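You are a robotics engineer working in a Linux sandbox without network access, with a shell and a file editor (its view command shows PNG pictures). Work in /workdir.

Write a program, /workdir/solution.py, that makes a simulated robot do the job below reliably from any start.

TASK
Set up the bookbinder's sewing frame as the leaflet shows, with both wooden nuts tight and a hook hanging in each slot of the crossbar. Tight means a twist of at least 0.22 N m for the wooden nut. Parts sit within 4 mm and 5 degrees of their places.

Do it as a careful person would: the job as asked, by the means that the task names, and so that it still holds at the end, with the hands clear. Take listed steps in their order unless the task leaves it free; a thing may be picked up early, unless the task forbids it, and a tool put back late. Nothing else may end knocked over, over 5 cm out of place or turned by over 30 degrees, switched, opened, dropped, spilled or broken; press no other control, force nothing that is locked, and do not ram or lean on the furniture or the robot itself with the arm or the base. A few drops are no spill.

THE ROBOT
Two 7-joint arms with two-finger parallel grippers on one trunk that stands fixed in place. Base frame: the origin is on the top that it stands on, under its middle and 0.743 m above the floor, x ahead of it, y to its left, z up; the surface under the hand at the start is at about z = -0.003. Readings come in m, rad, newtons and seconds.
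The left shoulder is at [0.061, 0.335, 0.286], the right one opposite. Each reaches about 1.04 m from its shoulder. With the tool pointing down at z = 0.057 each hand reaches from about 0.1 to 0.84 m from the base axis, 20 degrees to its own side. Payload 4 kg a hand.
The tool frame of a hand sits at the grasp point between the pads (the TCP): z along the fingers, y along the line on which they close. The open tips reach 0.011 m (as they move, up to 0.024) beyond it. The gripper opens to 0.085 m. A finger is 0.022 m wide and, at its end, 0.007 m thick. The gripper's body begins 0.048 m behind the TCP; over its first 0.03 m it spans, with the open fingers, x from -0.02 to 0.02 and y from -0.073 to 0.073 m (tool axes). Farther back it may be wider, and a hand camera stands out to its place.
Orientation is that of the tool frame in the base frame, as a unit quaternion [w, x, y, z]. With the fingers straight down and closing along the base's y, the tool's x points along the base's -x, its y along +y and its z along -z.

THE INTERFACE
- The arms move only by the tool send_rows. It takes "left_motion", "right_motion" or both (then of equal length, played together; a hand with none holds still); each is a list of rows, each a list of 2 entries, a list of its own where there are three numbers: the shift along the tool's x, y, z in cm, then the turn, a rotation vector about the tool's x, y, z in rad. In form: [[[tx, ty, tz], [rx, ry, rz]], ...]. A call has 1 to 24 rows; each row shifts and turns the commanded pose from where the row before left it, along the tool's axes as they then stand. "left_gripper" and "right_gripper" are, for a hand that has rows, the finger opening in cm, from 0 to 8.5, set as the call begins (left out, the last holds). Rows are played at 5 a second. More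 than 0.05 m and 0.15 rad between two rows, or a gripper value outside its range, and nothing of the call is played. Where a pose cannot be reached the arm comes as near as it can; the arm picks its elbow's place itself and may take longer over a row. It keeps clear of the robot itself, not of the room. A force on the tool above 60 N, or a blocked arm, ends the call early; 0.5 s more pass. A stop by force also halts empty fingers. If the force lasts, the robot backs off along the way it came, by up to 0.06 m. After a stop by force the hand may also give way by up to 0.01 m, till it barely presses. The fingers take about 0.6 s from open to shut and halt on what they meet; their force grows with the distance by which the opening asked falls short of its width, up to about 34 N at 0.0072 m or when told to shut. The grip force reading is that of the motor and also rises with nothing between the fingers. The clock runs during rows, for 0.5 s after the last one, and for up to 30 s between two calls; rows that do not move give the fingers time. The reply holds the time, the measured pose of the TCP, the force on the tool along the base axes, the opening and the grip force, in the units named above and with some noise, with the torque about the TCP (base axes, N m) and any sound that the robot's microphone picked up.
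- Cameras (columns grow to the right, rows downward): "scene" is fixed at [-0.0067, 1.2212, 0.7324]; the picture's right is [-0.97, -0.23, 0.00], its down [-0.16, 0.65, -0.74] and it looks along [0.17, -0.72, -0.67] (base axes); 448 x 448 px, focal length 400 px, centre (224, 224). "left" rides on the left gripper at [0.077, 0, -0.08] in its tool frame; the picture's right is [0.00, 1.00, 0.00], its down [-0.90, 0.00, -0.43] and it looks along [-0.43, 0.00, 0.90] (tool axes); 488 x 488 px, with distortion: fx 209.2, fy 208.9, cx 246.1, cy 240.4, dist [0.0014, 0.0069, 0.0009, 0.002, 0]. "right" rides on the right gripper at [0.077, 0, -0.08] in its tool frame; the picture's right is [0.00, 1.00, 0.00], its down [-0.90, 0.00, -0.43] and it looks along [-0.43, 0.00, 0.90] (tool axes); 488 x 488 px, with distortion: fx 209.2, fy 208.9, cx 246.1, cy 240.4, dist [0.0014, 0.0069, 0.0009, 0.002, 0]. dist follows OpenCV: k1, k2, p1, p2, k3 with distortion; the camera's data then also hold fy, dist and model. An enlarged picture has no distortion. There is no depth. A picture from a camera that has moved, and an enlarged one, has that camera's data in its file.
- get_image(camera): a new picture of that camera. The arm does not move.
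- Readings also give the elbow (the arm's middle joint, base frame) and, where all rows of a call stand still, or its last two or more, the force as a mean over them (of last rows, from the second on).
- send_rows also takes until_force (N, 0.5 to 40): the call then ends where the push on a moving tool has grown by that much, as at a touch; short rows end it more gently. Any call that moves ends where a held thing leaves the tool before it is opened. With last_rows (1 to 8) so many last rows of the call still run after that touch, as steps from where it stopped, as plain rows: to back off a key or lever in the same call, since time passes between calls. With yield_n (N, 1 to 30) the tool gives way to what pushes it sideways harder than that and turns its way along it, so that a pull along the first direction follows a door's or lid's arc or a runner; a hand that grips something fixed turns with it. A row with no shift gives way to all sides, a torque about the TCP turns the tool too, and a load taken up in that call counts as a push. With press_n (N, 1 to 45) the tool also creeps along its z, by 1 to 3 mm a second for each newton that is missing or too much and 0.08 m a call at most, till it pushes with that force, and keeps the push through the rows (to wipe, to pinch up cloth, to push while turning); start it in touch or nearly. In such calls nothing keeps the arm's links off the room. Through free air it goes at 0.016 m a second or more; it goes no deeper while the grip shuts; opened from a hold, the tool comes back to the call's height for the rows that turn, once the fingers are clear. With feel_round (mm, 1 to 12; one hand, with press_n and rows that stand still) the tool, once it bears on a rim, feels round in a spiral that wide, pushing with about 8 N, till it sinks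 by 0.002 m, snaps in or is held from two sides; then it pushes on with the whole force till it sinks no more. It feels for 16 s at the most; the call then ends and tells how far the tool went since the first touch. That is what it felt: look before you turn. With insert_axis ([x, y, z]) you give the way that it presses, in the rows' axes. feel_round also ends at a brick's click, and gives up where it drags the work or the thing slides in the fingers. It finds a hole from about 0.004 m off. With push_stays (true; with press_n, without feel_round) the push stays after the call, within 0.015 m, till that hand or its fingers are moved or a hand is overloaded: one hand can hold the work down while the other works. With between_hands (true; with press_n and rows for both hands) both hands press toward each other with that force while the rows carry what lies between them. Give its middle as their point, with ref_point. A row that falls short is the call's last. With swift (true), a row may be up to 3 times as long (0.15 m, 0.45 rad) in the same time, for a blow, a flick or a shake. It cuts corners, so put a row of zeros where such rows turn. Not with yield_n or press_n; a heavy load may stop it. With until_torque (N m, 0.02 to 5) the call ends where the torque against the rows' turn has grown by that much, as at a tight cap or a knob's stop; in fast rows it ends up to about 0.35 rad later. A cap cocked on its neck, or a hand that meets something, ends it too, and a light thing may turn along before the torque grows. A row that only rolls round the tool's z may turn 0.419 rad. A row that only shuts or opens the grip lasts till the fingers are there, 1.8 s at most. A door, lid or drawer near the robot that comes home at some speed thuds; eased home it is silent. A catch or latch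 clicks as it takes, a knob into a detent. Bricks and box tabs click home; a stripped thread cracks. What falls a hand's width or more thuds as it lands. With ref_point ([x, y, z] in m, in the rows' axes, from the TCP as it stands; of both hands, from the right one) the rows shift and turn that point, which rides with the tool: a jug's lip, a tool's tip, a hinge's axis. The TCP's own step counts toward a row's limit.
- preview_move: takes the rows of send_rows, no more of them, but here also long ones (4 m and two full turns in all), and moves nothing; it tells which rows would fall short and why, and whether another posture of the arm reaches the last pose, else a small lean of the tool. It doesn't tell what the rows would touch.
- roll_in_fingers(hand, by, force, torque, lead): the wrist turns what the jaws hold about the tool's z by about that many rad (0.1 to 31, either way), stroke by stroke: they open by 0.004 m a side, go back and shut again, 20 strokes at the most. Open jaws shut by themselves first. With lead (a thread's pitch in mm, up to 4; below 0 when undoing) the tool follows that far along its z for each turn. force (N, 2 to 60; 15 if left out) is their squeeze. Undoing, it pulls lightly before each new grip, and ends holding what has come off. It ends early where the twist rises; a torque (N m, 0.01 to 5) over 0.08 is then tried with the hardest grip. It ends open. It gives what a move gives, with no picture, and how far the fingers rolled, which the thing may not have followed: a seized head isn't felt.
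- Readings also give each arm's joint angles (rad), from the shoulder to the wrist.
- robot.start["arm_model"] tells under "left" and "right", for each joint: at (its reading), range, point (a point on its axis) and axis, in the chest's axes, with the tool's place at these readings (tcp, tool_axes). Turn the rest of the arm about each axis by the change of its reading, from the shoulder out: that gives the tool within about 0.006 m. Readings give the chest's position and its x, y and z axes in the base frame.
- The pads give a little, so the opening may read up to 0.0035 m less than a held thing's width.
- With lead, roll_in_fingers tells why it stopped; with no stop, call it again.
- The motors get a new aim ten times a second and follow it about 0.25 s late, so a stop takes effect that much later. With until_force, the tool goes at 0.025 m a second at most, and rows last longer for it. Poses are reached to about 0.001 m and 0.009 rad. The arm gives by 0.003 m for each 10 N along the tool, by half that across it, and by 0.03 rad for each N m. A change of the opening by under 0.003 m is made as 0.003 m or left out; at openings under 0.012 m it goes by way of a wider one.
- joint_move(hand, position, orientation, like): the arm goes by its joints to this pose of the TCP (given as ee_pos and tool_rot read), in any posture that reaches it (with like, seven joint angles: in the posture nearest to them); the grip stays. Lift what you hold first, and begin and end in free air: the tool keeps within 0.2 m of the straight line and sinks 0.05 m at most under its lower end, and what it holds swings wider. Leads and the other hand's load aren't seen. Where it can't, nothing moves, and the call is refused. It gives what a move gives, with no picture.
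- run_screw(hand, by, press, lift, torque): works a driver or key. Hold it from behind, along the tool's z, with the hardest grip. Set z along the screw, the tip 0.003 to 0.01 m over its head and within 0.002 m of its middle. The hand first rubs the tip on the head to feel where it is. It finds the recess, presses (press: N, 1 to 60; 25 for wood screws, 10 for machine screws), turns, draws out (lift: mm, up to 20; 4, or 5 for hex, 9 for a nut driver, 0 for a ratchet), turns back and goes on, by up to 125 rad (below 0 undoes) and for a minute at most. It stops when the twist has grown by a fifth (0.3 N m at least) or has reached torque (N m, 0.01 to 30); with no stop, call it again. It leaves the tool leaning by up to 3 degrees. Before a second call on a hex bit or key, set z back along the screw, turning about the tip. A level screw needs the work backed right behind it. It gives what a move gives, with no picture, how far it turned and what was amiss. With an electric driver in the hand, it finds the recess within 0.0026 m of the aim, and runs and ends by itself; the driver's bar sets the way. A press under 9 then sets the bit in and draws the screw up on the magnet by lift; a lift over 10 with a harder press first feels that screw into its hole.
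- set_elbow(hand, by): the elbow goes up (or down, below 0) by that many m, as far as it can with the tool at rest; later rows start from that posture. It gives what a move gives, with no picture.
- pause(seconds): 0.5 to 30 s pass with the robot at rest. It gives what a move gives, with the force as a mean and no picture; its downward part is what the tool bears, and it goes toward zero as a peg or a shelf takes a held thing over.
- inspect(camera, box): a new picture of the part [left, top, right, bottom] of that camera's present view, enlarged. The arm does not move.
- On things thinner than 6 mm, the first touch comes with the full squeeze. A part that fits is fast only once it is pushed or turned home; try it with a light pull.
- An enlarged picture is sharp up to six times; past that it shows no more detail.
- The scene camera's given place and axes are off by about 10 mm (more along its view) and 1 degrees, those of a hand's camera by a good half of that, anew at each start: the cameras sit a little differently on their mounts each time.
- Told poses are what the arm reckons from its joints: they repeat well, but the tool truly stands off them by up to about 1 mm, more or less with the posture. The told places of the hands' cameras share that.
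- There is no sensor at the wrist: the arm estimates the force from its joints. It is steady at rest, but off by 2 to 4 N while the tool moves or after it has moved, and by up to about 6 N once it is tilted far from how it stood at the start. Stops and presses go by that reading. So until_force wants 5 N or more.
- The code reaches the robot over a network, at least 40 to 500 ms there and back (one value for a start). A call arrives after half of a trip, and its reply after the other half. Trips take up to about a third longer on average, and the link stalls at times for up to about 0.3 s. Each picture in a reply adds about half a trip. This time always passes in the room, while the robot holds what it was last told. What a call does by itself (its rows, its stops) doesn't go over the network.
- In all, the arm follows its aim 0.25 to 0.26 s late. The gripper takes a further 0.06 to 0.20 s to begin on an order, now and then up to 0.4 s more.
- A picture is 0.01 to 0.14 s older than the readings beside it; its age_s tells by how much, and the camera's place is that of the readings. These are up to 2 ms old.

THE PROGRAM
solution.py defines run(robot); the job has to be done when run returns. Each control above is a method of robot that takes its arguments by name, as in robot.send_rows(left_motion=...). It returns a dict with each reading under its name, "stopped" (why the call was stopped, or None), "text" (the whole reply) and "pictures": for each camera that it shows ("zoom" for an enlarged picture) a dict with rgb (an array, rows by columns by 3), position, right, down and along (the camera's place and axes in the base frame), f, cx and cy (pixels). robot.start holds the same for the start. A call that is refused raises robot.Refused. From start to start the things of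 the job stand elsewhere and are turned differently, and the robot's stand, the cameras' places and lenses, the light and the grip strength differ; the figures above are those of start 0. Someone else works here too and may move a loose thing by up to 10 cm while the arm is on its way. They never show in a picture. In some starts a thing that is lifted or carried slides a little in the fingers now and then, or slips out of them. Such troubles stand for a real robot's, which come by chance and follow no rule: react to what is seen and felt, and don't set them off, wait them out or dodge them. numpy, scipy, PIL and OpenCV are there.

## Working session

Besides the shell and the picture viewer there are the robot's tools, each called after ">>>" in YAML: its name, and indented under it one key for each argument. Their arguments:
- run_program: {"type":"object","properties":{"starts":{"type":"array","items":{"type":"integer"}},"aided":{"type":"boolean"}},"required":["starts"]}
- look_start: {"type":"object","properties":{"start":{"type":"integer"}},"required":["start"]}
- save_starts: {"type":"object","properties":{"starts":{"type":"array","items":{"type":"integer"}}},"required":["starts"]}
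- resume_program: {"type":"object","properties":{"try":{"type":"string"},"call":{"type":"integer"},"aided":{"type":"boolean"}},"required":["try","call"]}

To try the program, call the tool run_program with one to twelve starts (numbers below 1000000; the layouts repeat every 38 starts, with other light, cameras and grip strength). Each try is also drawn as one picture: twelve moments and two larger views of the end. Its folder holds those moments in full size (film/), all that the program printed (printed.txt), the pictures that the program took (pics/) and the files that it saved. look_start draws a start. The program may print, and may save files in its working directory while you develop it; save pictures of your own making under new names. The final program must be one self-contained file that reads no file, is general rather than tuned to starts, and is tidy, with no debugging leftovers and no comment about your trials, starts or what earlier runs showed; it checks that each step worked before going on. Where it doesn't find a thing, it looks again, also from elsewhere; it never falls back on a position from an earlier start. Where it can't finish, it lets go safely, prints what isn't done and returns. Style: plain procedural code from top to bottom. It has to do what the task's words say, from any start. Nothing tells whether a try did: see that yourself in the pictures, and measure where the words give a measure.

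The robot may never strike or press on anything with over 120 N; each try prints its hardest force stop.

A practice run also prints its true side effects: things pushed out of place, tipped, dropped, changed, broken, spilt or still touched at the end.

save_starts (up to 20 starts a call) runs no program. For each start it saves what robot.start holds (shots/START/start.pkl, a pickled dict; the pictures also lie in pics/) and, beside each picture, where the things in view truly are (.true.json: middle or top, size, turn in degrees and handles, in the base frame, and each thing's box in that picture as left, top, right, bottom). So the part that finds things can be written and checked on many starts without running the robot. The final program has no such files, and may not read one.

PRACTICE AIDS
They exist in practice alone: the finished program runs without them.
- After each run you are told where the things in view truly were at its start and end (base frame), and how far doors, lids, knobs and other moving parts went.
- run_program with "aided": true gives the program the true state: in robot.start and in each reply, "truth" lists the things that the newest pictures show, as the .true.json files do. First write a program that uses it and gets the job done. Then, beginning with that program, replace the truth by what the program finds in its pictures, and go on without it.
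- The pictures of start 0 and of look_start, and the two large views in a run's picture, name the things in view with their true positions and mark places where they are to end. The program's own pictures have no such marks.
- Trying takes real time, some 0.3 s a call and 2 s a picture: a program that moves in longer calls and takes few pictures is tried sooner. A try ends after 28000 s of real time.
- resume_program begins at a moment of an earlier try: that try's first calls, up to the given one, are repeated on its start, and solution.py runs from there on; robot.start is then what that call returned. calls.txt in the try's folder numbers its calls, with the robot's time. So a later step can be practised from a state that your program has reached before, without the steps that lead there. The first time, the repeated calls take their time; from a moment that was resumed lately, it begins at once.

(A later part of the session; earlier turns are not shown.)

```bash
cd /workdir && cat src/b_see.py src/c_parts.py
```

```text
# ---------------------------------------------------------------- pictures

def new_picture(hand, data):
    told = shift(*data["position"])
    told[:3, :3] = Rotation.from_matrix(np.column_stack([data["right"], data["down"], data["along"]])).as_matrix()
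    log = np.log(np.asarray(data["rgb"], np.float32) + 12)
    picture = SimpleNamespace(
        hand=hand, told=told, pose=told @ job.mount[hand], log=log, grey=log.mean(2), size=log.shape[0],
        focal=np.array([data["f"], data.get("fy", data["f"])]), centre=np.array([data["cx"], data["cy"]]) - 0.5,
        distortion=data.get("dist", [0] * 5), tool=tool_now(hand), aim=job.aim[hand], opening=opening_now(hand))
    mask_fingers(picture)
    return picture


def sight_lines(picture, step=1):
    """Unit vectors in the camera's frame through the middles of squares of step by step pixels."""
    pixels = np.indices((picture.size // step,) * 2).T * step + (step - 1) / 2
    return unit(np.dstack([(pixels - picture.centre) / picture.focal, np.ones(pixels.shape[:2])]))


def clear_of(picture, balls, margin):
    """Marks the pixels that look past these balls (x, y, z, radius)."""
    centres = apply(inv(picture.pose), balls[:, :3])
    clear = (centres**2).sum(1) - (sight_lines(picture, 4) @ centres.T) ** 2 > (balls[:, 3] + margin) ** 2
    return np.pad(cv2.resize(np.uint8(clear.all(-1)), (picture.size,) * 2)[3:-3, 3:-3], 3)


def mask_fingers(picture):
    """Marks the pixels that look past the whole hand, and those that look past its palm."""
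    balls = moved(picture.tool, finger_balls(picture.opening))
    picture.free, picture.past_palm = clear_of(picture, balls, 0.002), clear_of(picture, balls[-1:], 0.002)


def snap(hand):
    return new_picture(hand, job.robot.get_image(camera=hand)["pictures"][hand])


def look(hand, balls):
    """A picture and an enlargement of each of these balls (x, y, z, radius), taken once the arm has settled."""
    job.reading = job.robot.pause(seconds=0.5)
    pictures = [snap(hand)]
    for ball in balls:
        wide = pictures[0]
        half = np.clip(wide.focal[0] * ball[3] / max(apply(inv(wide.pose), ball[None, :3])[0, 2], 0.02), wide.size / 12, wide.size / 3)
        middle = np.clip(project(wide, ball[:3]), half, wide.size - half)
        reply = job.robot.inspect(camera=hand, box=np.r_[middle - half, middle + half].round().astype(int).tolist())
        pictures.append(new_picture(hand, reply["pictures"]["zoom"]))
    return pictures


def project(picture, points):
    local = (points - picture.pose[:3, 3]) @ picture.pose[:3, :3]
    x, y = np.moveaxis(local[..., :2] / np.maximum(local[..., 2:], 1e-3), -1, 0)
    k1, k2, p1, p2, k3 = picture.distortion
    r = np.minimum(x * x + y * y, 4)
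    gain = 1 + r * (k1 + r * (k2 + r * k3))
    bent = np.stack([x * gain + 2 * p1 * x * y + p2 * (r + 2 * x * x), y * gain + 2 * p2 * x * y + p1 * (r + 2 * y * y)], -1)
    return np.clip(bent * picture.focal + picture.centre, -9999, 9999).astype(np.float32)


def sample(image, pixels):
    """The image's values at pixels, of any shape; zero outside it."""
    flat = pixels.reshape(-1, 2)
    padded = np.pad(flat, ((0, 512 - len(flat) % 512), (0, 0))).reshape(-1, 512, 2)
    values = cv2.remap(image, padded, None, cv2.INTER_LINEAR).reshape(-1, *image.shape[2:])
    return values[:len(flat)].reshape(pixels.shape[:-1] + image.shape[2:])


def plane(xs, ys, z):
    return np.stack(np.broadcast_arrays(xs[:, None], ys, z), -1)


def texture(picture, points):
    """The fine detail that the picture shows at a 2-D array of points, and where it shows them."""
    pixels = project(picture, points)
    grey = cv2.GaussianBlur(cv2.remap(picture.grey, pixels, None, cv2.INTER_LINEAR, borderMode=cv2.BORDER_REPLICATE), (0, 0), 0.7)
    free = cv2.erode(sample(picture.free, pixels), np.ones((7, 7)))
    return np.clip(128 + 350 * (grey - cv2.GaussianBlur(grey, (0, 0), 5)), 0, 255).astype(np.uint8), free


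def calibrate(hand, pictures):
    """Finds how the camera sits on the hand: rays to the same feature from two pictures have to meet."""
    middle, span = np.mean([picture.told[:2, 3] for picture in pictures], 0), np.arange(-0.7, 0.7, 0.002)
    sift = cv2.SIFT_create(1200, contrastThreshold=0.02, enable_precise_upscale=True)
    features = []
    for picture in pictures:
        keys, looks = sift.detectAndCompute(*texture(picture, plane(middle[0] + span, middle[1] + span, 0.0)))
        if len(keys) > 10:
            spots = np.array([[*(middle + span[0] + 0.002 * np.array(key.pt[::-1])), 0] for key in keys])
            features.append((picture.told, spots, unit(apply(inv(picture.pose), spots)), looks))
    pairs = []
    for i, (pose_a, spots_a, rays_a, looks_a) in enumerate(features):
        for pose_b, spots_b, rays_b, looks_b in features[:i]:
            if norm(pose_a[:3, 3] - pose_b[:3, 3]) > 0.03:
                pairs += [(pose_a, pose_b, rays_a[best.queryIdx], rays_b[best.trainIdx])
                          for best, second in cv2.BFMatcher().knnMatch(looks_a, looks_b, k=2)
                          if best.distance < 0.75 * second.distance
                          and norm(spots_a[best.queryIdx] - spots_b[best.trainIdx]) < 0.08]
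    if len(pairs) < 60:
        raise Trouble(f"the {hand} camera sees too little to be calibrated")
    poses_a, poses_b, rays_a, rays_b = map(np.array, zip(*pairs))

    def misses(step, tolerance):
        a, b = poses_a @ motion(step), poses_b @ motion(step)
        base = unit(b[:, :3, 3] - a[:, :3, 3])
        ray_a, ray_b = np.einsum("nij,nj->ni", a[:, :3, :3], rays_a), np.einsum("nij,nj->ni", b[:, :3, :3], rays_b)
        spread = np.hypot(norm(np.cross(base, ray_a), axis=1), norm(np.cross(base, ray_b), axis=1))
        return np.r_[(np.cross(ray_a, ray_b) * base).sum(1) / spread / tolerance, step / 0.02]

    step = np.zeros(6)
    for tolerance in (0.005, 0.001):
        step = least_squares(misses, step, args=(tolerance,), loss="cauchy", x_scale=0.01).x
    job.mount[hand] = motion(step)
    for picture in pictures:
        picture.pose = picture.told @ job.mount[hand]
        mask_fingers(picture)


# ---------------------------------------------------------------- the map of the table

def stereo(first, second, focal=200, half=300):
    """The points that two pictures agree on."""
    base = second.pose[:3, 3] - first.pose[:3, 3]
    across = unit(base)
    down = unit(across * across[2] - [0, 0, 1])
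    span = np.arange(-half, half) / focal
    rays = down + span[:, None, None] * np.cross(down, across) + span[:, None] * across
    (left, left_free), (right, right_free) = (texture(p, p.pose[:3, 3] + rays) for p in (first, second))
    most = 16 * int(focal * norm(base) / 0.15 / 16 + 1)
    matcher = cv2.StereoSGBM_create(0, most, 7, P1=400, P2=2500, disp12MaxDiff=1, uniquenessRatio=15,
                                    speckleWindowSize=150, speckleRange=1)
    disparity = matcher.compute(*(np.pad(np.where(free, image, 128), ((0, 0), (most, 0)), constant_values=128)
                                  for image, free in ((left, left_free), (right, right_free))))[:, most:] / 16
    rows, columns = np.indices(disparity.shape)
    partners = np.dstack([columns - disparity, rows]).astype(np.float32)
    a, b = left - np.float32(128), sample(right, partners) - np.float32(128)
    likeness = cv2.blur(a * b, (9, 9)) / np.sqrt(cv2.blur(a * a, (9, 9)) * cv2.blur(b * b, (9, 9)) + 1)
    good = (disparity > 3) & (left_free > 0) & (sample(right_free, partners) > 0) & (likeness > 0.6)
    return first.pose[:3, 3] + rays[good] * (focal * norm(base) / disparity[good, None])


def add_to_map(picture):
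    """Pairs a picture with its nearest forerunners and notes the voxels that they show."""
    apart = [norm(picture.pose[:2, 3] - other.pose[:2, 3]) for other in job.pictures]
    arms = np.vstack([arm_balls(hand, joints_now(hand), WIDE_OPEN, load_balls(hand)) for hand in SIDE] + [TRUNK_BALLS])
    depth = np.full((picture.size // 4,) * 2, 9, np.float32)
    for k in [k for k in np.argsort(apart) if 0.06 < apart[k] < 0.24][:3]:
        points = stereo(picture, job.pictures[k])
        column, row = (project(picture, points) / 4).astype(int).T
        np.minimum.at(depth, (row, column), norm(points - picture.pose[:3, 3], axis=1))
        voxels = np.unique(np.round(points / VOXEL).astype(np.int16), axis=0)
        on_robot = (norm(voxels[:, None] * VOXEL - arms[:, :3], axis=-1) < arms[:, 3] + 0.035).any(1)
        job.votes.append(voxels[~on_robot])
    picture.depth = cv2.erode(depth % 9, np.ones((2, 2)))
    job.pictures.append(picture)


def rebuild_map():
    """A voxel counts if two pairs saw it and few pictures saw through it; the room ends where the table does."""
    voxels, votes = np.unique(np.vstack(job.votes), axis=0, return_counts=True)
    points, votes = voxels[votes > 1] * VOXEL, votes[votes > 1]
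    seen_through = sum(sample(picture.depth, project(picture, points) / 4 - 0.5)
                       > norm(points - picture.pose[:3, 3], axis=1) + 0.04 for picture in job.pictures)
    points = points[seen_through < votes / 2]
    points = points[cKDTree(points).query(points, 8)[0][:, -1] < 0.025]
    on_part = cKDTree(np.vstack(job.erased)).query(points)[0] < 0.036
    points = points[~on_part | (points[:, 2] < job.table + 0.012)]
    height = points[:, 2] - job.table
    job.cloud = points
    level = np.median(height[cKDTree(points[:, :2]).query(points[:, :2], 25)[1]], 1)
    job.obstacles = cKDTree(points[(height > 0.045) | (np.minimum(height, level) > 0.018)])
    job.ground = cKDTree(points[(np.abs(height) < 0.016) & (level < 0.018), :2])
    job.room = ConvexHull(np.vstack([job.known_free, job.ground.data])).equations


def first_look(hand):
    """Rolls and tilts the hand above where it starts, which calibrates its camera and begins the map."""
    azimuth, radius = polar(hand, job.aim[hand])
    radius, way = min(radius, 0.48), np.sign(-joints_now(hand)[6])
    views = [(0, roll * way, 0) for roll in (2.4, 1.2, 0, -1.2, -2.4)]
    views += [(-0.09, -2.1 * way, -0.45), (-0.06, -1.57 * way, -0.3), (-0.1, -1.0 * way, 0.45), (-0.12, -1.57 * way, 0)]
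    pictures = []
    for nearer, roll, tilt in views:
        swing(hand, posture(hand, station(hand, azimuth, radius + nearer, SURVEY_HEIGHT, roll, tilt)))
        pictures.append(snap(hand))
    calibrate(hand, pictures)
    for picture in pictures:
        add_to_map(picture)
    rebuild_map()


def sweep(hand, spot, reach):
    """Takes pictures from high above every free stretch of the table within reach of spot.

    Later sweeps go to the places of the first, so that the pictures can be compared; every third goes elsewhere.
    """
    roll = np.copysign(1.57 - 0.6 * (job.surveys // 3 % 3), -joints_now(hand)[6])
    poses = np.array([station(hand, azimuth, radius, SURVEY_HEIGHT, roll)
                      for radius in (0.3, 0.44, 0.56) for azimuth in np.arange(-0.9, 1.7, 0.07 / radius)])
    if job.surveys % 3:
        poses = np.array([old.aim for old in job.first_pictures if old.hand == hand and abs(tilt_of(old.aim)) < 0.1])
    while len(poses):
        eyes = apply(poses, np.array([[0.077, 0, -0.08]]))[:, 0, :2]
        fresh = cKDTree([(9, 9)] + [picture.pose[:2, 3] for picture in job.pictures]).query(eyes)[0] > 0.12
        wanted = fresh & (job.ground.query(eyes)[0] < 0.12) & (norm(eyes - spot, axis=1) < reach)
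        wanted &= crowding(hand, posture(hand, poses), WIDE_OPEN, 0.09, both_arms=False) < 0.3
        if not wanted.any():
            break
        k = np.where(wanted, norm(poses[:, :3, 3] - job.aim[hand][:3, 3], axis=1), np.inf).argmin()
        park(OTHER[hand])
        if find_way(hand, poses[k]):
            travel(hand, poses[k])
            add_to_map(snap(hand))
            rebuild_map()
        poses = np.delete(poses, k, 0)


def survey(spot=(0, 0), reach=9.0):
    """Maps the table within reach of spot anew; the first time, the cameras are calibrated too."""
    if job.surveys:
        job.votes, job.pictures = [np.round(job.cloud / VOXEL).astype(np.int16)] * 4, []
        job.erased = [np.zeros((0, 3))] + [part_balls(part)[:, :3] for part in job.parts]
    else:
        for hand in SIDE:
            slide(hand, shift(z=SURVEY_HEIGHT - job.aim[hand][2, 3]) @ job.aim[hand], 0.04)
        for hand in SIDE:
            first_look(hand)
    for hand in sorted(SIDE, key=lambda hand: norm(job.aim[hand][:2, 3] - spot)) if job.surveys else SIDE:
        sweep(hand, spot, reach)
    job.surveys, job.first_pictures = job.surveys + 1, job.first_pictures or job.pictures


def begin(robot):
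    job.robot, job.reading = robot, robot.start
    job.aim = {hand: tool_now(hand) for hand in SIDE}
    job.mount = {hand: np.eye(4) for hand in SIDE}
    job.held = {hand: None for hand in SIDE}
    job.parts, job.pictures, job.votes, job.erased = [], [], [], [np.zeros((0, 3))]
    job.table, job.scale, job.surveys, job.troubles = 0.0, 1.0, 0, 0
    job.bed, job.seats, job.doubts, job.lost_at = None, [], [], None
    job.parked = {hand: False for hand in SIDE}
    job.first_pictures = []
    around = turn("z", np.arange(8) * np.pi / 4)[:, :2, 0]
    job.known_free = np.vstack([job.aim[hand][:2, 3] + 0.15 * around for hand in SIDE]
                               + [SHOULDER[hand][:2] + [-0.15, 0] + 0.3 * around for hand in SIDE])


# ---------------------------------------------------------------- the parts' shapes, at their nominal size

def line(start, end, radius=0.0):
    """Edge points (position, direction, radius); with a radius, the edge is one flank of a rod."""
    start, way = np.array(start, float), np.subtract(end, start)
    count = int(np.clip(norm(way) / 0.003, 3, 8) + norm(way) / 0.02)
    spots = start + way * np.linspace(0.12, 0.88, count)[:, None]
    return np.c_[spots, np.tile([*unit(way), radius], (count, 1))]


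def rod(radius, bottom, top):
    return np.vstack([line((0, 0, bottom), (0, 0, top), side * radius) for side in (1, -1)])


def ring(radius, z, x=0.0, count=24):
    axes = turn("z", np.arange(count) * 2 * np.pi / count)
    return np.c_[radius * axes[:, :3, 0] + [x, 0, z], axes[:, :3, 1], np.zeros(count)]


def oblong(half_x, half_y, z, x=0.0, y=0.0):
    corners = [(x + i * half_x, y + j * half_y, z) for i, j in ((1, 1), (-1, 1), (-1, -1), (1, -1))]
    return np.vstack([line(corners[k - 1], corners[k]) for k in range(4)])


POST_X, SLOT_X = (-0.135, 0.135), (-0.063, 0.0, 0.063)
PITCH = 0.002
BED_HEIGHT, TENON, SHOULDER_HEIGHT, UPRIGHT_HEIGHT, BAR_HEIGHT, STAND_HEIGHT = 0.034, 0.026, 0.177, 0.213, 0.02, 0.075

# Origins: the middle of the bed's slot, on its top; the underside of a hook's knob; else the middle of the underside.
EDGES = {
    "bed": np.vstack([oblong(0.1695, 0.0945, -0.0015, y=-0.049), oblong(0.104, 0.0037, -0.001)]
                     + [oblong(0.0102, 0.0102, -0.0012, x) for x in POST_X]),
    "upright": np.vstack([rod(0.012, 0.04, 0.164), rod(0.007, 0.178, 0.2), ring(0.017, TENON), ring(0.017, 0.034),
                          ring(0.016, 0.17), ring(0.016, SHOULDER_HEIGHT), ring(0.007, SHOULDER_HEIGHT, count=12),
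                          ring(0.004, UPRIGHT_HEIGHT, count=12)]),
    "tenon": np.vstack([oblong(0.0101, 0.0101, 0.001)]
                       + [line((x, y, 0), (x, y, 0.02)) for x, y in grid([-0.0101, 0.0101], [-0.0101, 0.0101])]),
    "crossbar": np.vstack([oblong(0.16, 0.0169, BAR_HEIGHT - 0.0015)] + [ring(0.0076, BAR_HEIGHT, x) for x in POST_X]
                          + [oblong(0.0118, 0.0028, BAR_HEIGHT - 0.0012, x) for x in SLOT_X]),
    "chamfers": np.vstack([oblong(0.0132, 0.0042, BAR_HEIGHT, x) for x in SLOT_X]),
    "nut": np.vstack([ring(0.0072, 0), ring(0.0198, 0.0008), rod(0.0198, 0, 0.018), ring(0.0198, 0.0172),
                      ring(0.018, 0.0185), ring(0.0156, 0.0222)]),
    "hook": np.vstack([ring(0.009, 0), ring(0.008, 0.015), rod(0.0095, 0, 0.014)]),
    "rail": np.vstack([line((-0.035, y, -0.0005), (0.035, y, -0.0005)) for y in (-0.0158, 0.0158)]),
    "shank": rod(0.0016, -0.031, 0),
}
# The middle line of a hook's wire, from the shank round the bow, which opens toward -x.
WIRE = np.vstack([[0, 0, -0.02], [0, 0, -0.0308], 0.0077 * turn("y", np.linspace(-0.5, 3.7, 12))[:, :3, 0] + [0, 0, -0.0441]])
WIRE_THICKNESS = 0.0032
# Solid pieces on a part's z axis: bottom, top, half length, half width (0 for a round piece).
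SOLIDS = {
    "bed": [],
    "upright": [(0.001, TENON, 0.0101, 0.0101), (TENON, 0.034, 0.017, 0), (0.034, 0.17, 0.012, 0),
                (0.17, SHOULDER_HEIGHT, 0.016, 0), (SHOULDER_HEIGHT, 0.21, 0.007, 0), (0.21, UPRIGHT_HEIGHT, 0.004, 0)],
    "crossbar": [(0, BAR_HEIGHT - 0.0015, 0.16, 0.017)],
    "nut": [(0, 0.0175, 0.0198, 0), (0.0175, 0.0222, 0.0156, 0)],
    "hook": [(0, 0.0135, 0.009, 0), (0.0135, 0.015, 0.008, 0)],
}
BALLS = {
    "bed": np.zeros((0, 4)),
    "upright": np.array([[0, 0, z, 0.016] for z in np.linspace(0.016, 0.176, 9)] + [[0, 0, 0.204, 0.009]]),
    "crossbar": np.array([[x, 0, 0.01, 0.018] for x in np.linspace(-0.145, 0.145, 15)]),
    "nut": np.array([[0, 0, 0.01, 0.02]]),
    "hook": np.array([[0, 0, z, 0.011] for z in (0.007, -0.018, -0.042)]),
}
MIDDLE = {"upright": 0.106, "crossbar": 0.01, "nut": 0.011, "hook": 0.007}  # of a part's bulk, on its z axis


def sized(pose):
    """A pose that is given at the nominal size, at the size of this kit."""
    return pose * [1, 1, 1, 0] + shift(*np.moveaxis(pose[..., :3, 3] * job.scale, -1, 0)) * [0, 0, 0, 1]


def stands(pose):
    return pose[2, 2] > 0.7


def new_part(kind, pose):
    return SimpleNamespace(kind=kind, pose=pose, home=pose, in_hand=None, width=None, seat=None, tight=False)


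def part_balls(part):
    return moved(part.pose, BALLS[part.kind] * job.scale)


def hides(kind, pose, eye, points, slack):
    """Which of points a part, grown by slack, hides from eye."""
    start = apply(inv(pose), points) / job.scale
    way = apply(inv(pose), eye[None]) / job.scale - start + 1e-9
    hidden = np.zeros(len(points), bool)
    for bottom, top, length, width in SOLIDS[kind]:
        box = np.array([[-length, -(width or length), bottom], [length, width or length, top]]) + [[-slack], [slack]]
        shares = (box[:, None] - start) / way
        enter, leave = np.maximum(shares.min(0).max(-1), 0), np.minimum(shares.max(0).min(-1), 1)
        nearest = np.clip(-(start * way)[:, :2].sum(1) / (way[:, :2] ** 2).sum(1), enter, leave)
        hidden |= (enter < leave) & ((width > 0) | (norm((start + way * nearest[:, None])[:, :2], axis=1) < length + slack))
    return hidden


# ---------------------------------------------------------------- measuring a part

OFFSETS = np.linspace(-2, 2, 65)
SLOPE = cv2.getGaussianKernel(13, 2)[:, 0] * np.arange(-6, 7) / 0.8
FAINT = 0.01  # the squared step in log colour at which an edge counts half
STIFFNESS = 0.02
STARTS = 100


def outline(picture, pose, edges):
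    """Where edges lie as seen from a picture: points, their directions, the ways across them and a pixel's size."""
    centres = apply(pose, edges[:, :3] * job.scale)
    along = edges[:, 3:6] @ np.swapaxes(pose[..., :3, :3], -1, -2)
    sight = centres - picture.pose[:3, 3]
    across = unit(np.cross(along, sight))
    pixel = np.abs(sight @ picture.pose[:3, 2])[..., None] / picture.focal[0]
    return centres + across * edges[:, 6:] * job.scale, along, across, pixel


def in_sight(picture, part, points):
    pixels, in_gap = project(picture, points), np.abs(apply(inv(picture.tool), points)[:, 1]) < picture.opening / 2
    free = np.where(in_gap, sample(picture.past_palm, pixels), sample(picture.free, pixels)) > 0
    for other in job.parts:
        if other is not part:
            pose = picture.tool @ other.in_hand if other is job.held[picture.hand] else other.pose
            free &= ~hides(other.kind, pose, picture.pose[:3, 3], points, 0.001)
    return free & ~hides(part.kind, part.pose, picture.pose[:3, 3], points, -0.0003)


def edge_profiles(part, pictures, edges, reach, axes):
    """The contrast along a line across each edge point, and how far each way of moving the part moves the point on it."""
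    strengths, rates = [np.zeros((0, len(OFFSETS)))], [np.zeros((0, 8))]
    for picture in pictures:
        seen = in_sight(picture, part, outline(picture, part.pose, edges)[0])
        points, along, across, pixel = outline(picture, part.pose, edges[seen])
        width = np.maximum(reach, 2.5 * pixel)
        patch = (points[:, None, None] + (across * width)[:, None, None] * OFFSETS[:, None, None]
                 + (along * np.maximum(pixel, 0.0003))[:, None, None] * np.arange(-2, 3)[:, None])
        profiles = sample(picture.log, project(picture, patch)).mean(2)
        strengths.append((correlate1d(profiles, SLOPE, axis=1, mode="nearest") ** 2).sum(-1))
        arms = points - part.pose[:3, 3]
        rates.append(np.c_[across @ axes[:3, :3], np.cross(points - axes[:3, 3], across) @ axes[:3, :3],
                           np.cross(arms, across) @ part.pose[:3, 2], (arms * across).sum(1)] / width)
    return np.vstack(strengths), np.vstack(rates)


def fit(part, pictures, leeway, reaches, names, axes=None):
    """Moves a part until its edges lie on those in the pictures; returns the share of them that is there.

    leeway holds how far it may be off: three shifts and three turns along axes (by default the base frame's, set
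    at the part), a turn about its own axis, and its size. The edges with these names are sought within each of
    reaches in turn.
    """
    axes = shift(*part.pose[:3, 3]) if axes is None else axes
    edges, random, travelled = np.vstack([EDGES[name] for name in names]), np.random.default_rng(0), np.zeros(8)
    for reach in reaches:
        strength, rate = edge_profiles(part, pictures, edges, reach, axes)
        if len(rate) < 12:
            return 0.0
        rate, stiffness = rate * leeway, STIFFNESS * len(rate)
        crests = strength / (strength + FAINT) * (strength == maximum_filter1d(strength, 3))
        steps = random.normal(size=(STARTS, 8)) * np.linspace(0, 1.5 * reach / reaches[0], STARTS)[:, None]
        for blur in np.geomspace(0.35, 0.12, 8):
            bell = np.exp(-0.5 * ((OFFSETS[:, None] - OFFSETS) / blur) ** 2)
            cells = np.arange(len(rate)), np.clip(np.round(16 * steps @ rate.T + 32), 0, 64).astype(int)
            weights, pulls = (crests @ bell)[cells], (crests * OFFSETS @ bell)[cells]
            normal = np.tensordot(weights, rate[:, :, None] * rate[:, None], 1) + np.eye(8) * stiffness * blur**2
            steps = np.linalg.solve(normal, (pulls @ rate - travelled * stiffness * blur**2)[..., None])[..., 0]
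        step = steps[(weights.sum(1) - stiffness / 2 * ((travelled + steps) ** 2).sum(1)).argmax()]
        travelled += step
        part.pose = axes @ motion(step * leeway) @ inv(axes) @ part.pose @ turn("z", step[6] * leeway[6])
        job.scale *= 1 + step[7] * leeway[7]
    near = np.abs(OFFSETS - (rate @ step)[:, None]) < 0.3
    return float(((strength * near).max(1) > 0.4 * (strength.max(1) + 0.002)).mean())
```

```bash
cd /workdir && cat src/d_find.py src/e_plan.py
```

```text
# ---------------------------------------------------------------- finding a part

def overhead(points):
    """Log colours relative to the table at a level 2-D array of points, blended from the pictures above them."""
    ground = np.c_[job.ground.data, np.full(job.ground.n, job.table)]
    total, weights = np.zeros(points.shape), 1e-9
    for picture in job.pictures:
        pixels = project(picture, ground[norm(ground[:, :2] - picture.pose[:2, 3], axis=1) < 0.45])
        table = sample(picture.log, pixels)[sample(picture.free, pixels) > 0]
        if len(table):
            pixels = project(picture, points)
            weight = (sample(picture.free, pixels) * unit(picture.pose[:3, 3] - points)[..., 2] ** 12)[..., None]
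            total, weights = total + (sample(picture.log, pixels) - np.median(table, 0)) * weight, weights + weight
    return (total / weights).astype(np.float32)


def new_chart(height):
    """The table from above: its colours at this height, how high things rise, and where it is bare."""
    corner = job.ground.mins
    points = plane(*(np.arange(low, high, CELL) for low, high in zip(corner, job.ground.maxes)), job.table + height)
    colours, relief = overhead(points), np.full(points.shape[:2], -1, np.float32)
    cells = np.clip((job.cloud[:, :2] - corner) / CELL, 0, np.array(relief.shape) - 1).astype(int)
    np.maximum.at(relief, tuple(cells.T), job.cloud[:, 2] - job.table)
    bare = ((job.ground.query(points[..., :2], distance_upper_bound=0.012)[0] < 1)
            & (np.ptp(cv2.blur(colours, (5, 5)), axis=-1) < 0.2) & (np.abs(colours[..., 1]) < 0.5))
    return SimpleNamespace(corner=corner, colours=colours, relief=cv2.dilate(relief, np.ones((13, 13))), bare=np.float32(bare))


def look_up(chart, image, spots, places):
    """What an image of the chart shows at places that are given relative to level poses."""
    points = apply(spots, np.pad(places * job.scale, ((0, 0), (0, 1))))[..., :2]
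    return sample(image, np.float32((points - chart.corner) / CELL)[..., ::-1])


def circle(radius, count):
    return radius * turn("z", np.arange(count) * 2 * np.pi / count)[:, :2, 0]


# Weights of red, green and blue; places seen from above that are dark in that mix; places that are light.
MARKS = {
    "bed": ([0.4, 0.4, 0.2], grid([-0.135, -0.085, -0.04, 0, 0.04, 0.085, 0.135], [0]),
            np.vstack([grid([-0.135, -0.08, 0, 0.08, 0.135], [-0.02, 0.02]), grid([-0.156, -0.115, 0.115, 0.156], [0])])),
    "crossbar": ([0.4, 0.4, 0.2], grid(POST_X + SLOT_X, [0]),
                 np.vstack([grid(SLOT_X, [-0.01, 0.01]), grid([-0.1, -0.032, 0.032, 0.1], [0])])),
    "nut": ([-0.6, 1.4, 0], np.vstack([[0, 0], circle(0.013, 8)]), circle(0.031, 16)),
    "hook": ([-0.5, -0.5, 1], np.vstack([[0, 0], circle(0.005, 4)]), circle(0.018, 10)),
}
BESIDE = grid([-0.035, 0, 0.035], [-0.035, 0.035])


def marked_spots(chart, kind):
    """Level poses on the table, scored by how well the part's dark and light marks show there."""
    mix, dark, light = MARKS[kind]
    image = chart.colours @ np.float32(mix)
    smooth = cv2.GaussianBlur(image, (0, 0), 5 if kind == "nut" else 2.5)
    pits = np.argwhere((smooth == cv2.erode(smooth, np.ones((5, 5)))) & (smooth < cv2.blur(image, (31, 31)) - 0.06))
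    seeds = shift(*(chart.corner + CELL * (pits[:, None] + grid([-1, 0, 1], [-1, 0, 1])).reshape(-1, 2)).T, job.table)
    variants = turns(1 if kind in ("nut", "hook") else 520) @ shift(-dark[0, 0] * job.scale)
    scores = [np.sort(look_up(chart, image, seeds @ variant, light), 1)[:, len(light) // 8]
              - look_up(chart, image, seeds @ variant, dark).max(1) for variant in variants]
    return seeds @ variants[np.argmax(scores, 0)], np.max(scores, 0)


def places_as_high(chart, low, high):
    cells = 2 * np.argwhere((chart.relief[::2, ::2] > low) & (chart.relief[::2, ::2] < high))
    return shift(*(chart.corner + CELL * cells).T, job.table)


def standing_spots(chart, kind):
    """Level poses on the table, scored for a standing upright: clear edges on both flanks of a plain body."""
    spots = places_as_high(chart, 0.03, 0.4)
    edges = np.array([[0, 0, z, 0, 0, 1, 0] for z in np.linspace(0.05, 0.155, 6)])
    total, count = np.zeros(len(spots)), np.zeros(len(spots))
    for picture in job.pictures:
        seen = (sample(picture.free, project(picture, apply(spots, edges[[0, -1], :3]))) > 0).all(1)
        centres, _, across, pixel = outline(picture, spots[seen], edges)
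        offsets = 0.012 * job.scale * np.array([-1, -1, -0.3, 0.3, 1, 1]) + pixel * [-1.3, 1.3, 0, 0, -1.3, 1.3]
        colours = sample(picture.log, project(picture, centres[:, :, None] + across[:, :, None] * offsets[..., None]))
        left, right = (np.sort(norm(colours[:, :, k] - colours[:, :, k + 1], axis=-1), 1)[:, 1:4].mean(1) for k in (0, 4))
        mottle = norm(np.diff(colours[:, :, 2:4].mean(2), 2, axis=1), axis=-1).mean(1)
        total[seen] += np.sqrt(np.minimum(left, 0.3) * np.minimum(right, 0.3)) - 0.5 * mottle
        count += seen
    return spots, 3 * total / (count + 2)


def lying_spots(chart, kind):
    """Level poses on the table, scored for a lying upright: edges along its body and its pin, and none beyond."""
    spots, variants = places_as_high(chart, 0.018, 0.05), turns(90)
    edge = np.minimum(norm(cv2.morphologyEx(chart.colours, cv2.MORPH_GRADIENT, np.ones((3, 3))), axis=-1), 0.4)
    flanks = np.vstack([grid(np.linspace(-0.055, 0.055, 5), [-0.012, 0.012]), grid([0.097], [-0.007, 0.007])])
    plain = np.vstack([grid([-0.04, 0, 0.04], [0]), grid([-0.125, 0.135], [-0.012, 0.012])])
    scores = [np.sort(look_up(chart, edge, spots @ variant, flanks), 1)[:, :6].mean(1)
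              - np.median(look_up(chart, edge, spots @ variant, plain), 1) for variant in variants]
    return spots @ variants[np.argmax(scores, 0)], 2 * np.max(scores, 0)


def turns(count, span=2 * np.pi):
    return turn("z", np.arange(count) * span / count)


def new_rest(search, pose, top, tries=turns(1), edges=()):
    """A way to rest: how to search, the pose over a spot, the height, what the spot leaves open, more edges."""
    return SimpleNamespace(search=search, pose=pose, top=top, tries=tries, edges=edges)


LYING = turn("y", np.pi / 2)
RESTS = {
    "bed": [new_rest(marked_spots, shift(z=BED_HEIGHT), BED_HEIGHT, turns(2))],
    "crossbar": [new_rest(marked_spots, shift(), BAR_HEIGHT)],
    "upright": [new_rest(standing_spots, shift(), UPRIGHT_HEIGHT),
                new_rest(lying_spots, shift(-0.1, 0, 0.0165) @ LYING, 0.02, shift(np.array([-0.012, 0, 0.012])))],
    "nut": [new_rest(marked_spots, shift(), 0.022)],
    "hook": [new_rest(marked_spots, shift(z=STAND_HEIGHT), STAND_HEIGHT + 0.013, turns(8, np.pi), ["rail"])],
}


COUNT = {"crossbar": 1, "upright": 2, "nut": 2, "hook": 3}


def peaks(poses, scores, count):
    chosen = []
    while len(chosen) < count and scores.max(initial=0) > 0:
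        chosen.append((poses[scores.argmax()], scores.max()))
        scores = np.where(norm(poses[:, :2, 3] - chosen[-1][0][:2, 3], axis=1) < 0.025, 0, scores)
    return chosen


def best_fit(part, poses, *how):
    """Fits a part from each of these poses, keeps the best fit and returns its support."""
    results = []
    for part.pose in poses:
        results.append((fit(part, *how), part.pose))
    support, part.pose = max(results, key=lambda result: result[0])
    return support


def views_of(pose):
    """The map's nearest pictures that show this place."""
    pictures = [p for p in job.pictures if sample(p.free, project(p, pose[None, :3, 3]))[0]]
    return sorted(pictures, key=lambda picture: norm(picture.pose[:2, 3] - pose[:2, 3]))[:8]


def candidates(kind, count):
    """What may be parts of this kind in the map's pictures, with a merit for each; best first."""
    found = []
    for rest in RESTS[kind]:
        chart = new_chart(rest.top * job.scale if rest.top < 0.1 else 0)
        spots, scores = rest.search(chart, kind)
        rise = look_up(chart, chart.relief, spots, np.zeros((1, 2)))[:, 0]
        likely = 1 + (np.abs(rise - rest.top * job.scale) < 0.025 + 0.12 * rest.top)
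        if kind in ("nut", "upright"):
            likely = likely * (0.25 + 0.75 * look_up(chart, chart.bare, spots, BESIDE).mean(1))
        for spot, score in peaks(spots, scores * likely / 2, count):
            part = new_part(kind, spot @ sized(rest.pose))
            support = best_fit(part, spot @ sized(rest.tries @ rest.pose), views_of(part.pose),
                               [0.005, 0.005, 0.002, 0, 0, 0.1, 0, 0], (0.01, 0.006, 0.003), (kind, *rest.edges))
            found.append((support + min(score, 0.4), part))
    return sorted(found, key=lambda entry: -entry[0])


def change_in(picture, old):
    """How much each pixel differs from an old picture taken at the same place, from 0 to 1; known parts don't count."""
    bare = np.float32(np.dstack([clear_of(old, job.first_places, 0.012)] * 3))
    background = np.where(bare, old.log, cv2.GaussianBlur(old.log * bare, (0, 0), 8) / (cv2.GaussianBlur(bare, (0, 0), 8) + 1e-9))
    points = apply(picture.pose, 0.5 * sight_lines(picture))
    pixels = np.float32(np.indices(picture.free.shape).T) + project(old, points) - project(picture, points)
    difference = cv2.GaussianBlur(picture.log - sample(background, pixels), (0, 0), 1)
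    change = norm(difference - 0.7 * difference.mean(-1, keepdims=True) - 0.3 * np.median(difference), axis=-1)
    known = np.vstack([TRUNK_BALLS, *map(part_balls, job.parts)])
    weight = (0.6 + 0.4 * bare[..., 0]) * picture.free * sample(old.free, pixels) * clear_of(picture, known, 0.008)
    return weight * change / (change + 0.3)


def floor_under(points):
    """The height of the bed or else the table under each point."""
    on_bed = np.abs(apply(inv(job.bed.pose), points)[..., :2] / job.scale + [0, 0.049]) < [0.17, 0.095]
    return np.where(on_bed.all(-1), job.bed.pose[2, 3], job.table)


def changed_places(kind, count):
    """The poses of a part that best account for what has changed since the first map, each with a score."""
    centres = (BALLS[kind][:1 if kind == "hook" else None, :3] - [0, 0, MIDDLE[kind]]) * job.scale
    radius, random, changes = BALLS[kind][0, 3] * job.scale, np.random.default_rng(0), []
    for picture in job.pictures:
        for old in job.first_pictures:
            if old is not picture and norm(old.pose - picture.pose) < 0.04:
                near, far = (cv2.GaussianBlur(change_in(picture, old), (0, 0), gain * radius) for gain in (200, 600))
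                changes.append((picture, np.sqrt(np.maximum(near - 0.7 * far, 0)) * picture.free))

    def change_at(points):
        pixels = [project(picture, points) for picture, _ in changes]
        return (sum(sample(change, at) for (_, change), at in zip(changes, pixels))
                / sum((sample(picture.free, at) for (picture, _), at in zip(changes, pixels)), 1.0))

    def poses_at(states):
        x, y, z, yaw, tilt = states.T
        poses = shift(x, y) @ turn("z", yaw) @ turn("y", tilt)
        places = apply(poses, centres)
        return shift(z=(floor_under(places) - places[..., 2]).max(1) + 0.8 * radius + np.abs(z)) @ poses

    if len(changes) < 2:
        return []
    seeds = grid(*(np.arange(low, high, 0.008) for low, high in zip(job.ground.mins, job.ground.maxes)), [0, 0.03, 0.06])
    scores = change_at(seeds + np.outer(floor_under(seeds) + 0.01, [0, 0, 1]))
    states = np.c_[seeds[np.argsort(-scores)[:2000]], random.uniform(0, 2 * np.pi, 2000), random.choice([0, np.pi / 2], 2000)]
    scores = np.full(len(states), -1.0)
    for spread in np.geomspace(1, 0.1, 60):
        trials = states + spread * random.normal(size=states.shape) * (random.random(states.shape) < 0.4) * [0.02, 0.02, 0.02, 0.5, 0.2]
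        tried = change_at(apply(poses_at(trials), centres)).mean(1) - np.abs(trials[:, 2])
        states, scores = np.where((tried > scores)[:, None], trials, states), np.maximum(tried, scores)
    return [(pose @ shift(z=-MIDDLE[kind] * job.scale), score) for pose, score in peaks(poses_at(states), scores, count)]


def find_bed():
    """Finds the bed, and with it the size of the kit and the height of the table."""
    found = []
    for size in (0.93, 0.975, 1.025, 1.07):
        job.scale = size
        for _, bed in candidates("bed", 2):
            job.scale = size
            support = fit(bed, views_of(bed.pose), [0.005, 0.005, 0.005, 0, 0, 0.03, 0, 0.03], (0.008, 0.004, 0.003), ["bed"])
            found.append((support, job.scale, bed))
    support, job.scale, bed = max(found, key=lambda entry: entry[0], default=(0, 1.0, None))
    if support < 0.8:
        raise Trouble("the bed is not to be seen")
    job.bed, job.table = bed, bed.pose[2, 3] - BED_HEIGHT * job.scale
    rebuild_map()


def take_stock():
    """Finds the parts that are not known; each then is an obstacle by its own shape, no longer by the map."""
    for kind, count in COUNT.items():
        if len(parts_of(kind)) < count:
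            ranked = [(merit - 0.25 * sum(norm(part.pose[:3, 3] - spot) < 0.015 for spot in job.doubts), part)
                      for merit, part in candidates(kind, count + 5)]
            for merit, part in sorted(ranked, key=lambda entry: -entry[0]):
                centres = part_balls(part)[:, :3]
                known = cKDTree(np.vstack([TRUNK_BALLS, *map(part_balls, job.parts)])[:, :3]).query(centres)[0].min() < 0.018
                if merit > 0.75 and not known and len(parts_of(kind)) < count:
                    job.parts.append(part)
                    job.erased.append(centres)
            rebuild_map()


def parts_of(kind):
    return [part for part in job.parts if part.kind == kind]


# ---------------------------------------------------------------- planning a move

WIDTH = {"crossbar": 0.034, "nut": 0.04, "hook": 0.02}
ENTRY = {"upright": TENON, "crossbar": UPRIGHT_HEIGHT - SHOULDER_HEIGHT, "nut": 0.0155, "hook": 0.052}
SYMMETRY = {"upright": 4, "crossbar": 2, "nut": 24, "hook": 1}
BEST_TILT = {"upright": -0.45, "crossbar": 0.0, "nut": 0.0, "hook": 0.0}
TURN_STEP = 0.13


def tilt_of(tools):
    return np.arctan2(tools[..., 2, 0], -tools[..., 2, 2])


def grip_width(kind, pose):
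    return job.scale * WIDTH.get(kind, 0.014 if stands(pose) else 0.024)


def tool_over(place, width, yaw, tilt):
    """The tool pose that holds something of this width with the finger tips just clear of the place under it."""
    height = 0.003 + PAD * np.cos(tilt) + 0.011 * np.abs(np.sin(tilt))
    return shift(*place[:2], place[2] + height) @ downward(yaw, tilt) @ shift(z=PAD - tip_length(width))


def grasps(kind, pose):
    """Tool poses that take a part as it rests, and a cost for each."""
    axis = pose[:3, 0 if stands(pose) else 2]
    count = 24 if stands(pose) and kind != "crossbar" else 2
    yaws, tilts = grid(np.arctan2(axis[1], axis[0]) + np.arange(count) * 2 * np.pi / count,
                       np.arange(-5, 6) * 0.15 if stands(pose) else np.arange(-6, 7) * 0.15).T
    if kind == "crossbar":
        places = [((x, 0, 0), 30 * abs(x)) for x in (0, -0.03, 0.03, -0.06, 0.06)]
    elif kind == "upright":
        places = [((0, 0, SHOULDER_HEIGHT if stands(pose) else 0.135), 0)]
    else:
        places = [((0, 0, 0 if stands(pose) else 0.008), 0)]
    tools, costs = [], []
    for place, cost in places:
        x, y, z = apply(pose, np.array([place]) * job.scale)[0]
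        tools.append(tool_over((x, y, z if stands(pose) else job.table), grip_width(kind, pose), yaws, tilts))
        costs.append(cost + (kind == "hook") * 2 * np.cos(yaws - yaws[0]) ** 8)
    return np.vstack(tools), np.hstack(costs)


def reach_cost(hand, tools, width, part, rise=HOVER):
    """What it costs to come down on these tool poses with the fingers open."""
    joints = posture(hand, np.stack([tools, shift(z=rise) @ tools]))
    cost = crowding(hand, joints, min(width + SPARE, WIDE_OPEN), 0.04, skip=[part], both_arms=False).sum(0)
    return np.where(np.abs(joints[0] - joints[1]).max(-1) < 1.0, cost, np.inf)


def place_cost(hand, tools, width, part):
    cost = np.full(tools.shape[:-2], np.inf)
    fair = np.abs(tilt_of(tools)) < 0.93
    cost[fair] = (reach_cost(hand, tools[fair], width, part, HOVER + ENTRY[part.kind])
                  + 3 * np.abs(tilt_of(tools[fair]) - BEST_TILT[part.kind]))
    return cost


def plan_move(part, pose, goals):
    """The cheapest way to take a part from pose to one of goals: its cost, the hand and the grasp."""
    picks, costs = grasps(part.kind, pose)
    width, options = grip_width(part.kind, pose), []
    for hand in SIDE:
        effort = 0.1 * np.minimum(norm(posture(hand, shift(z=HOVER) @ picks) - joints_now(hand), axis=-1), 3)
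        total = costs + effort + reach_cost(hand, picks, width, part)
        fair = np.isfinite(total)
        total[fair] += place_cost(hand, goals[:, None] @ inv(pose) @ picks[fair], width, part).min(0)
        options.append((total.min(), hand, picks[total.argmin()]))
    return min(options, key=lambda option: option[0])


def goals_of(seat):
    """The poses in which a part fills this seat."""
    return (np.eye(4) if seat.base is None else seat.base.pose) @ seat.pose @ turns(seat.symmetry)


def new_seat(kind, base, pose):
    return SimpleNamespace(kind=kind, base=base, pose=pose, symmetry=SYMMETRY[kind], entry=ENTRY[kind] * job.scale)


def plan_for(part, seat):
    """The cost of taking a part to a seat, from where it rests or as it is held."""
    for hand in SIDE:
        if job.held[hand] is part:
            return place_cost(hand, goals_of(seat) @ inv(part.in_hand), part.width, part).min()
    return plan_move(part, part.pose, goals_of(seat))[0]


def spare_seat(part, seat):
    """A free place on the table where the part can be set down to be gripped in a way that reaches the seat."""
    random = np.random.default_rng(job.troubles)
    spots = shift(*random.choice(job.ground.data, 1500).T) @ turn("z", random.uniform(0, 2 * np.pi, 1500))
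    poses = spots @ shift(*-part.home[:2, 3]) @ part.home
    centres = apply(poses, BALLS[part.kind][:, :3] * job.scale)[..., :2]
    things = np.vstack([job.obstacles.data, TRUNK_BALLS[:, :3]] + [part_balls(other)[:, :3] for other in job.parts])
    free = ((cKDTree(things[:, :2]).query(centres)[0].min(1) > 0.07)
            & (job.ground.query(centres[:, :, None] + circle(0.05, 6))[0].max((1, 2)) < 0.015))
    spares = [SimpleNamespace(kind=part.kind, base=None, pose=pose, symmetry=1, entry=0.0) for pose in poses[free][:60]]
    costs = [plan_for(part, spare) + plan_move(part, spare.pose, goals_of(seat))[0] for spare in spares]
    if np.isinf(min(costs, default=np.inf)):
        raise Trouble(f"no grasp takes the {part.kind} to its place")
    return spares[np.argmin(costs)]


def plan_turning(nut):
    """The hand and the tool poses, TURN_STEP apart, of a long and free stroke that tightens the nut."""
    place, width, options = goals_of(nut.seat)[0, :3, 3], grip_width("nut", nut.pose), []
    for hand in SIDE:
        for tilt in np.arange(-4, 5) * 0.15:
            yaws = np.arange(0, -12, -TURN_STEP)
            tools = tool_over(place, width, yaws, tilt + 0 * yaws)
            jumps = np.abs(np.diff(posture(hand, tools), axis=0)).max(-1) > 0.4
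            costs = np.where(jumps, np.inf, reach_cost(hand, tools[:-1], width, nut))
            for count in (40, 32, 24, 16, 8):
                worst = np.lib.stride_tricks.sliding_window_view(costs, count).max(1)
                options.append((worst.min() + 10 * abs(tilt) + 60 / count, hand, tools[worst.argmin():][:count]))
    cost, hand, stroke = min(options, key=lambda option: option[0])
    if np.isinf(cost):
        raise Trouble("no hand can turn the nut")
    return hand, stroke
```

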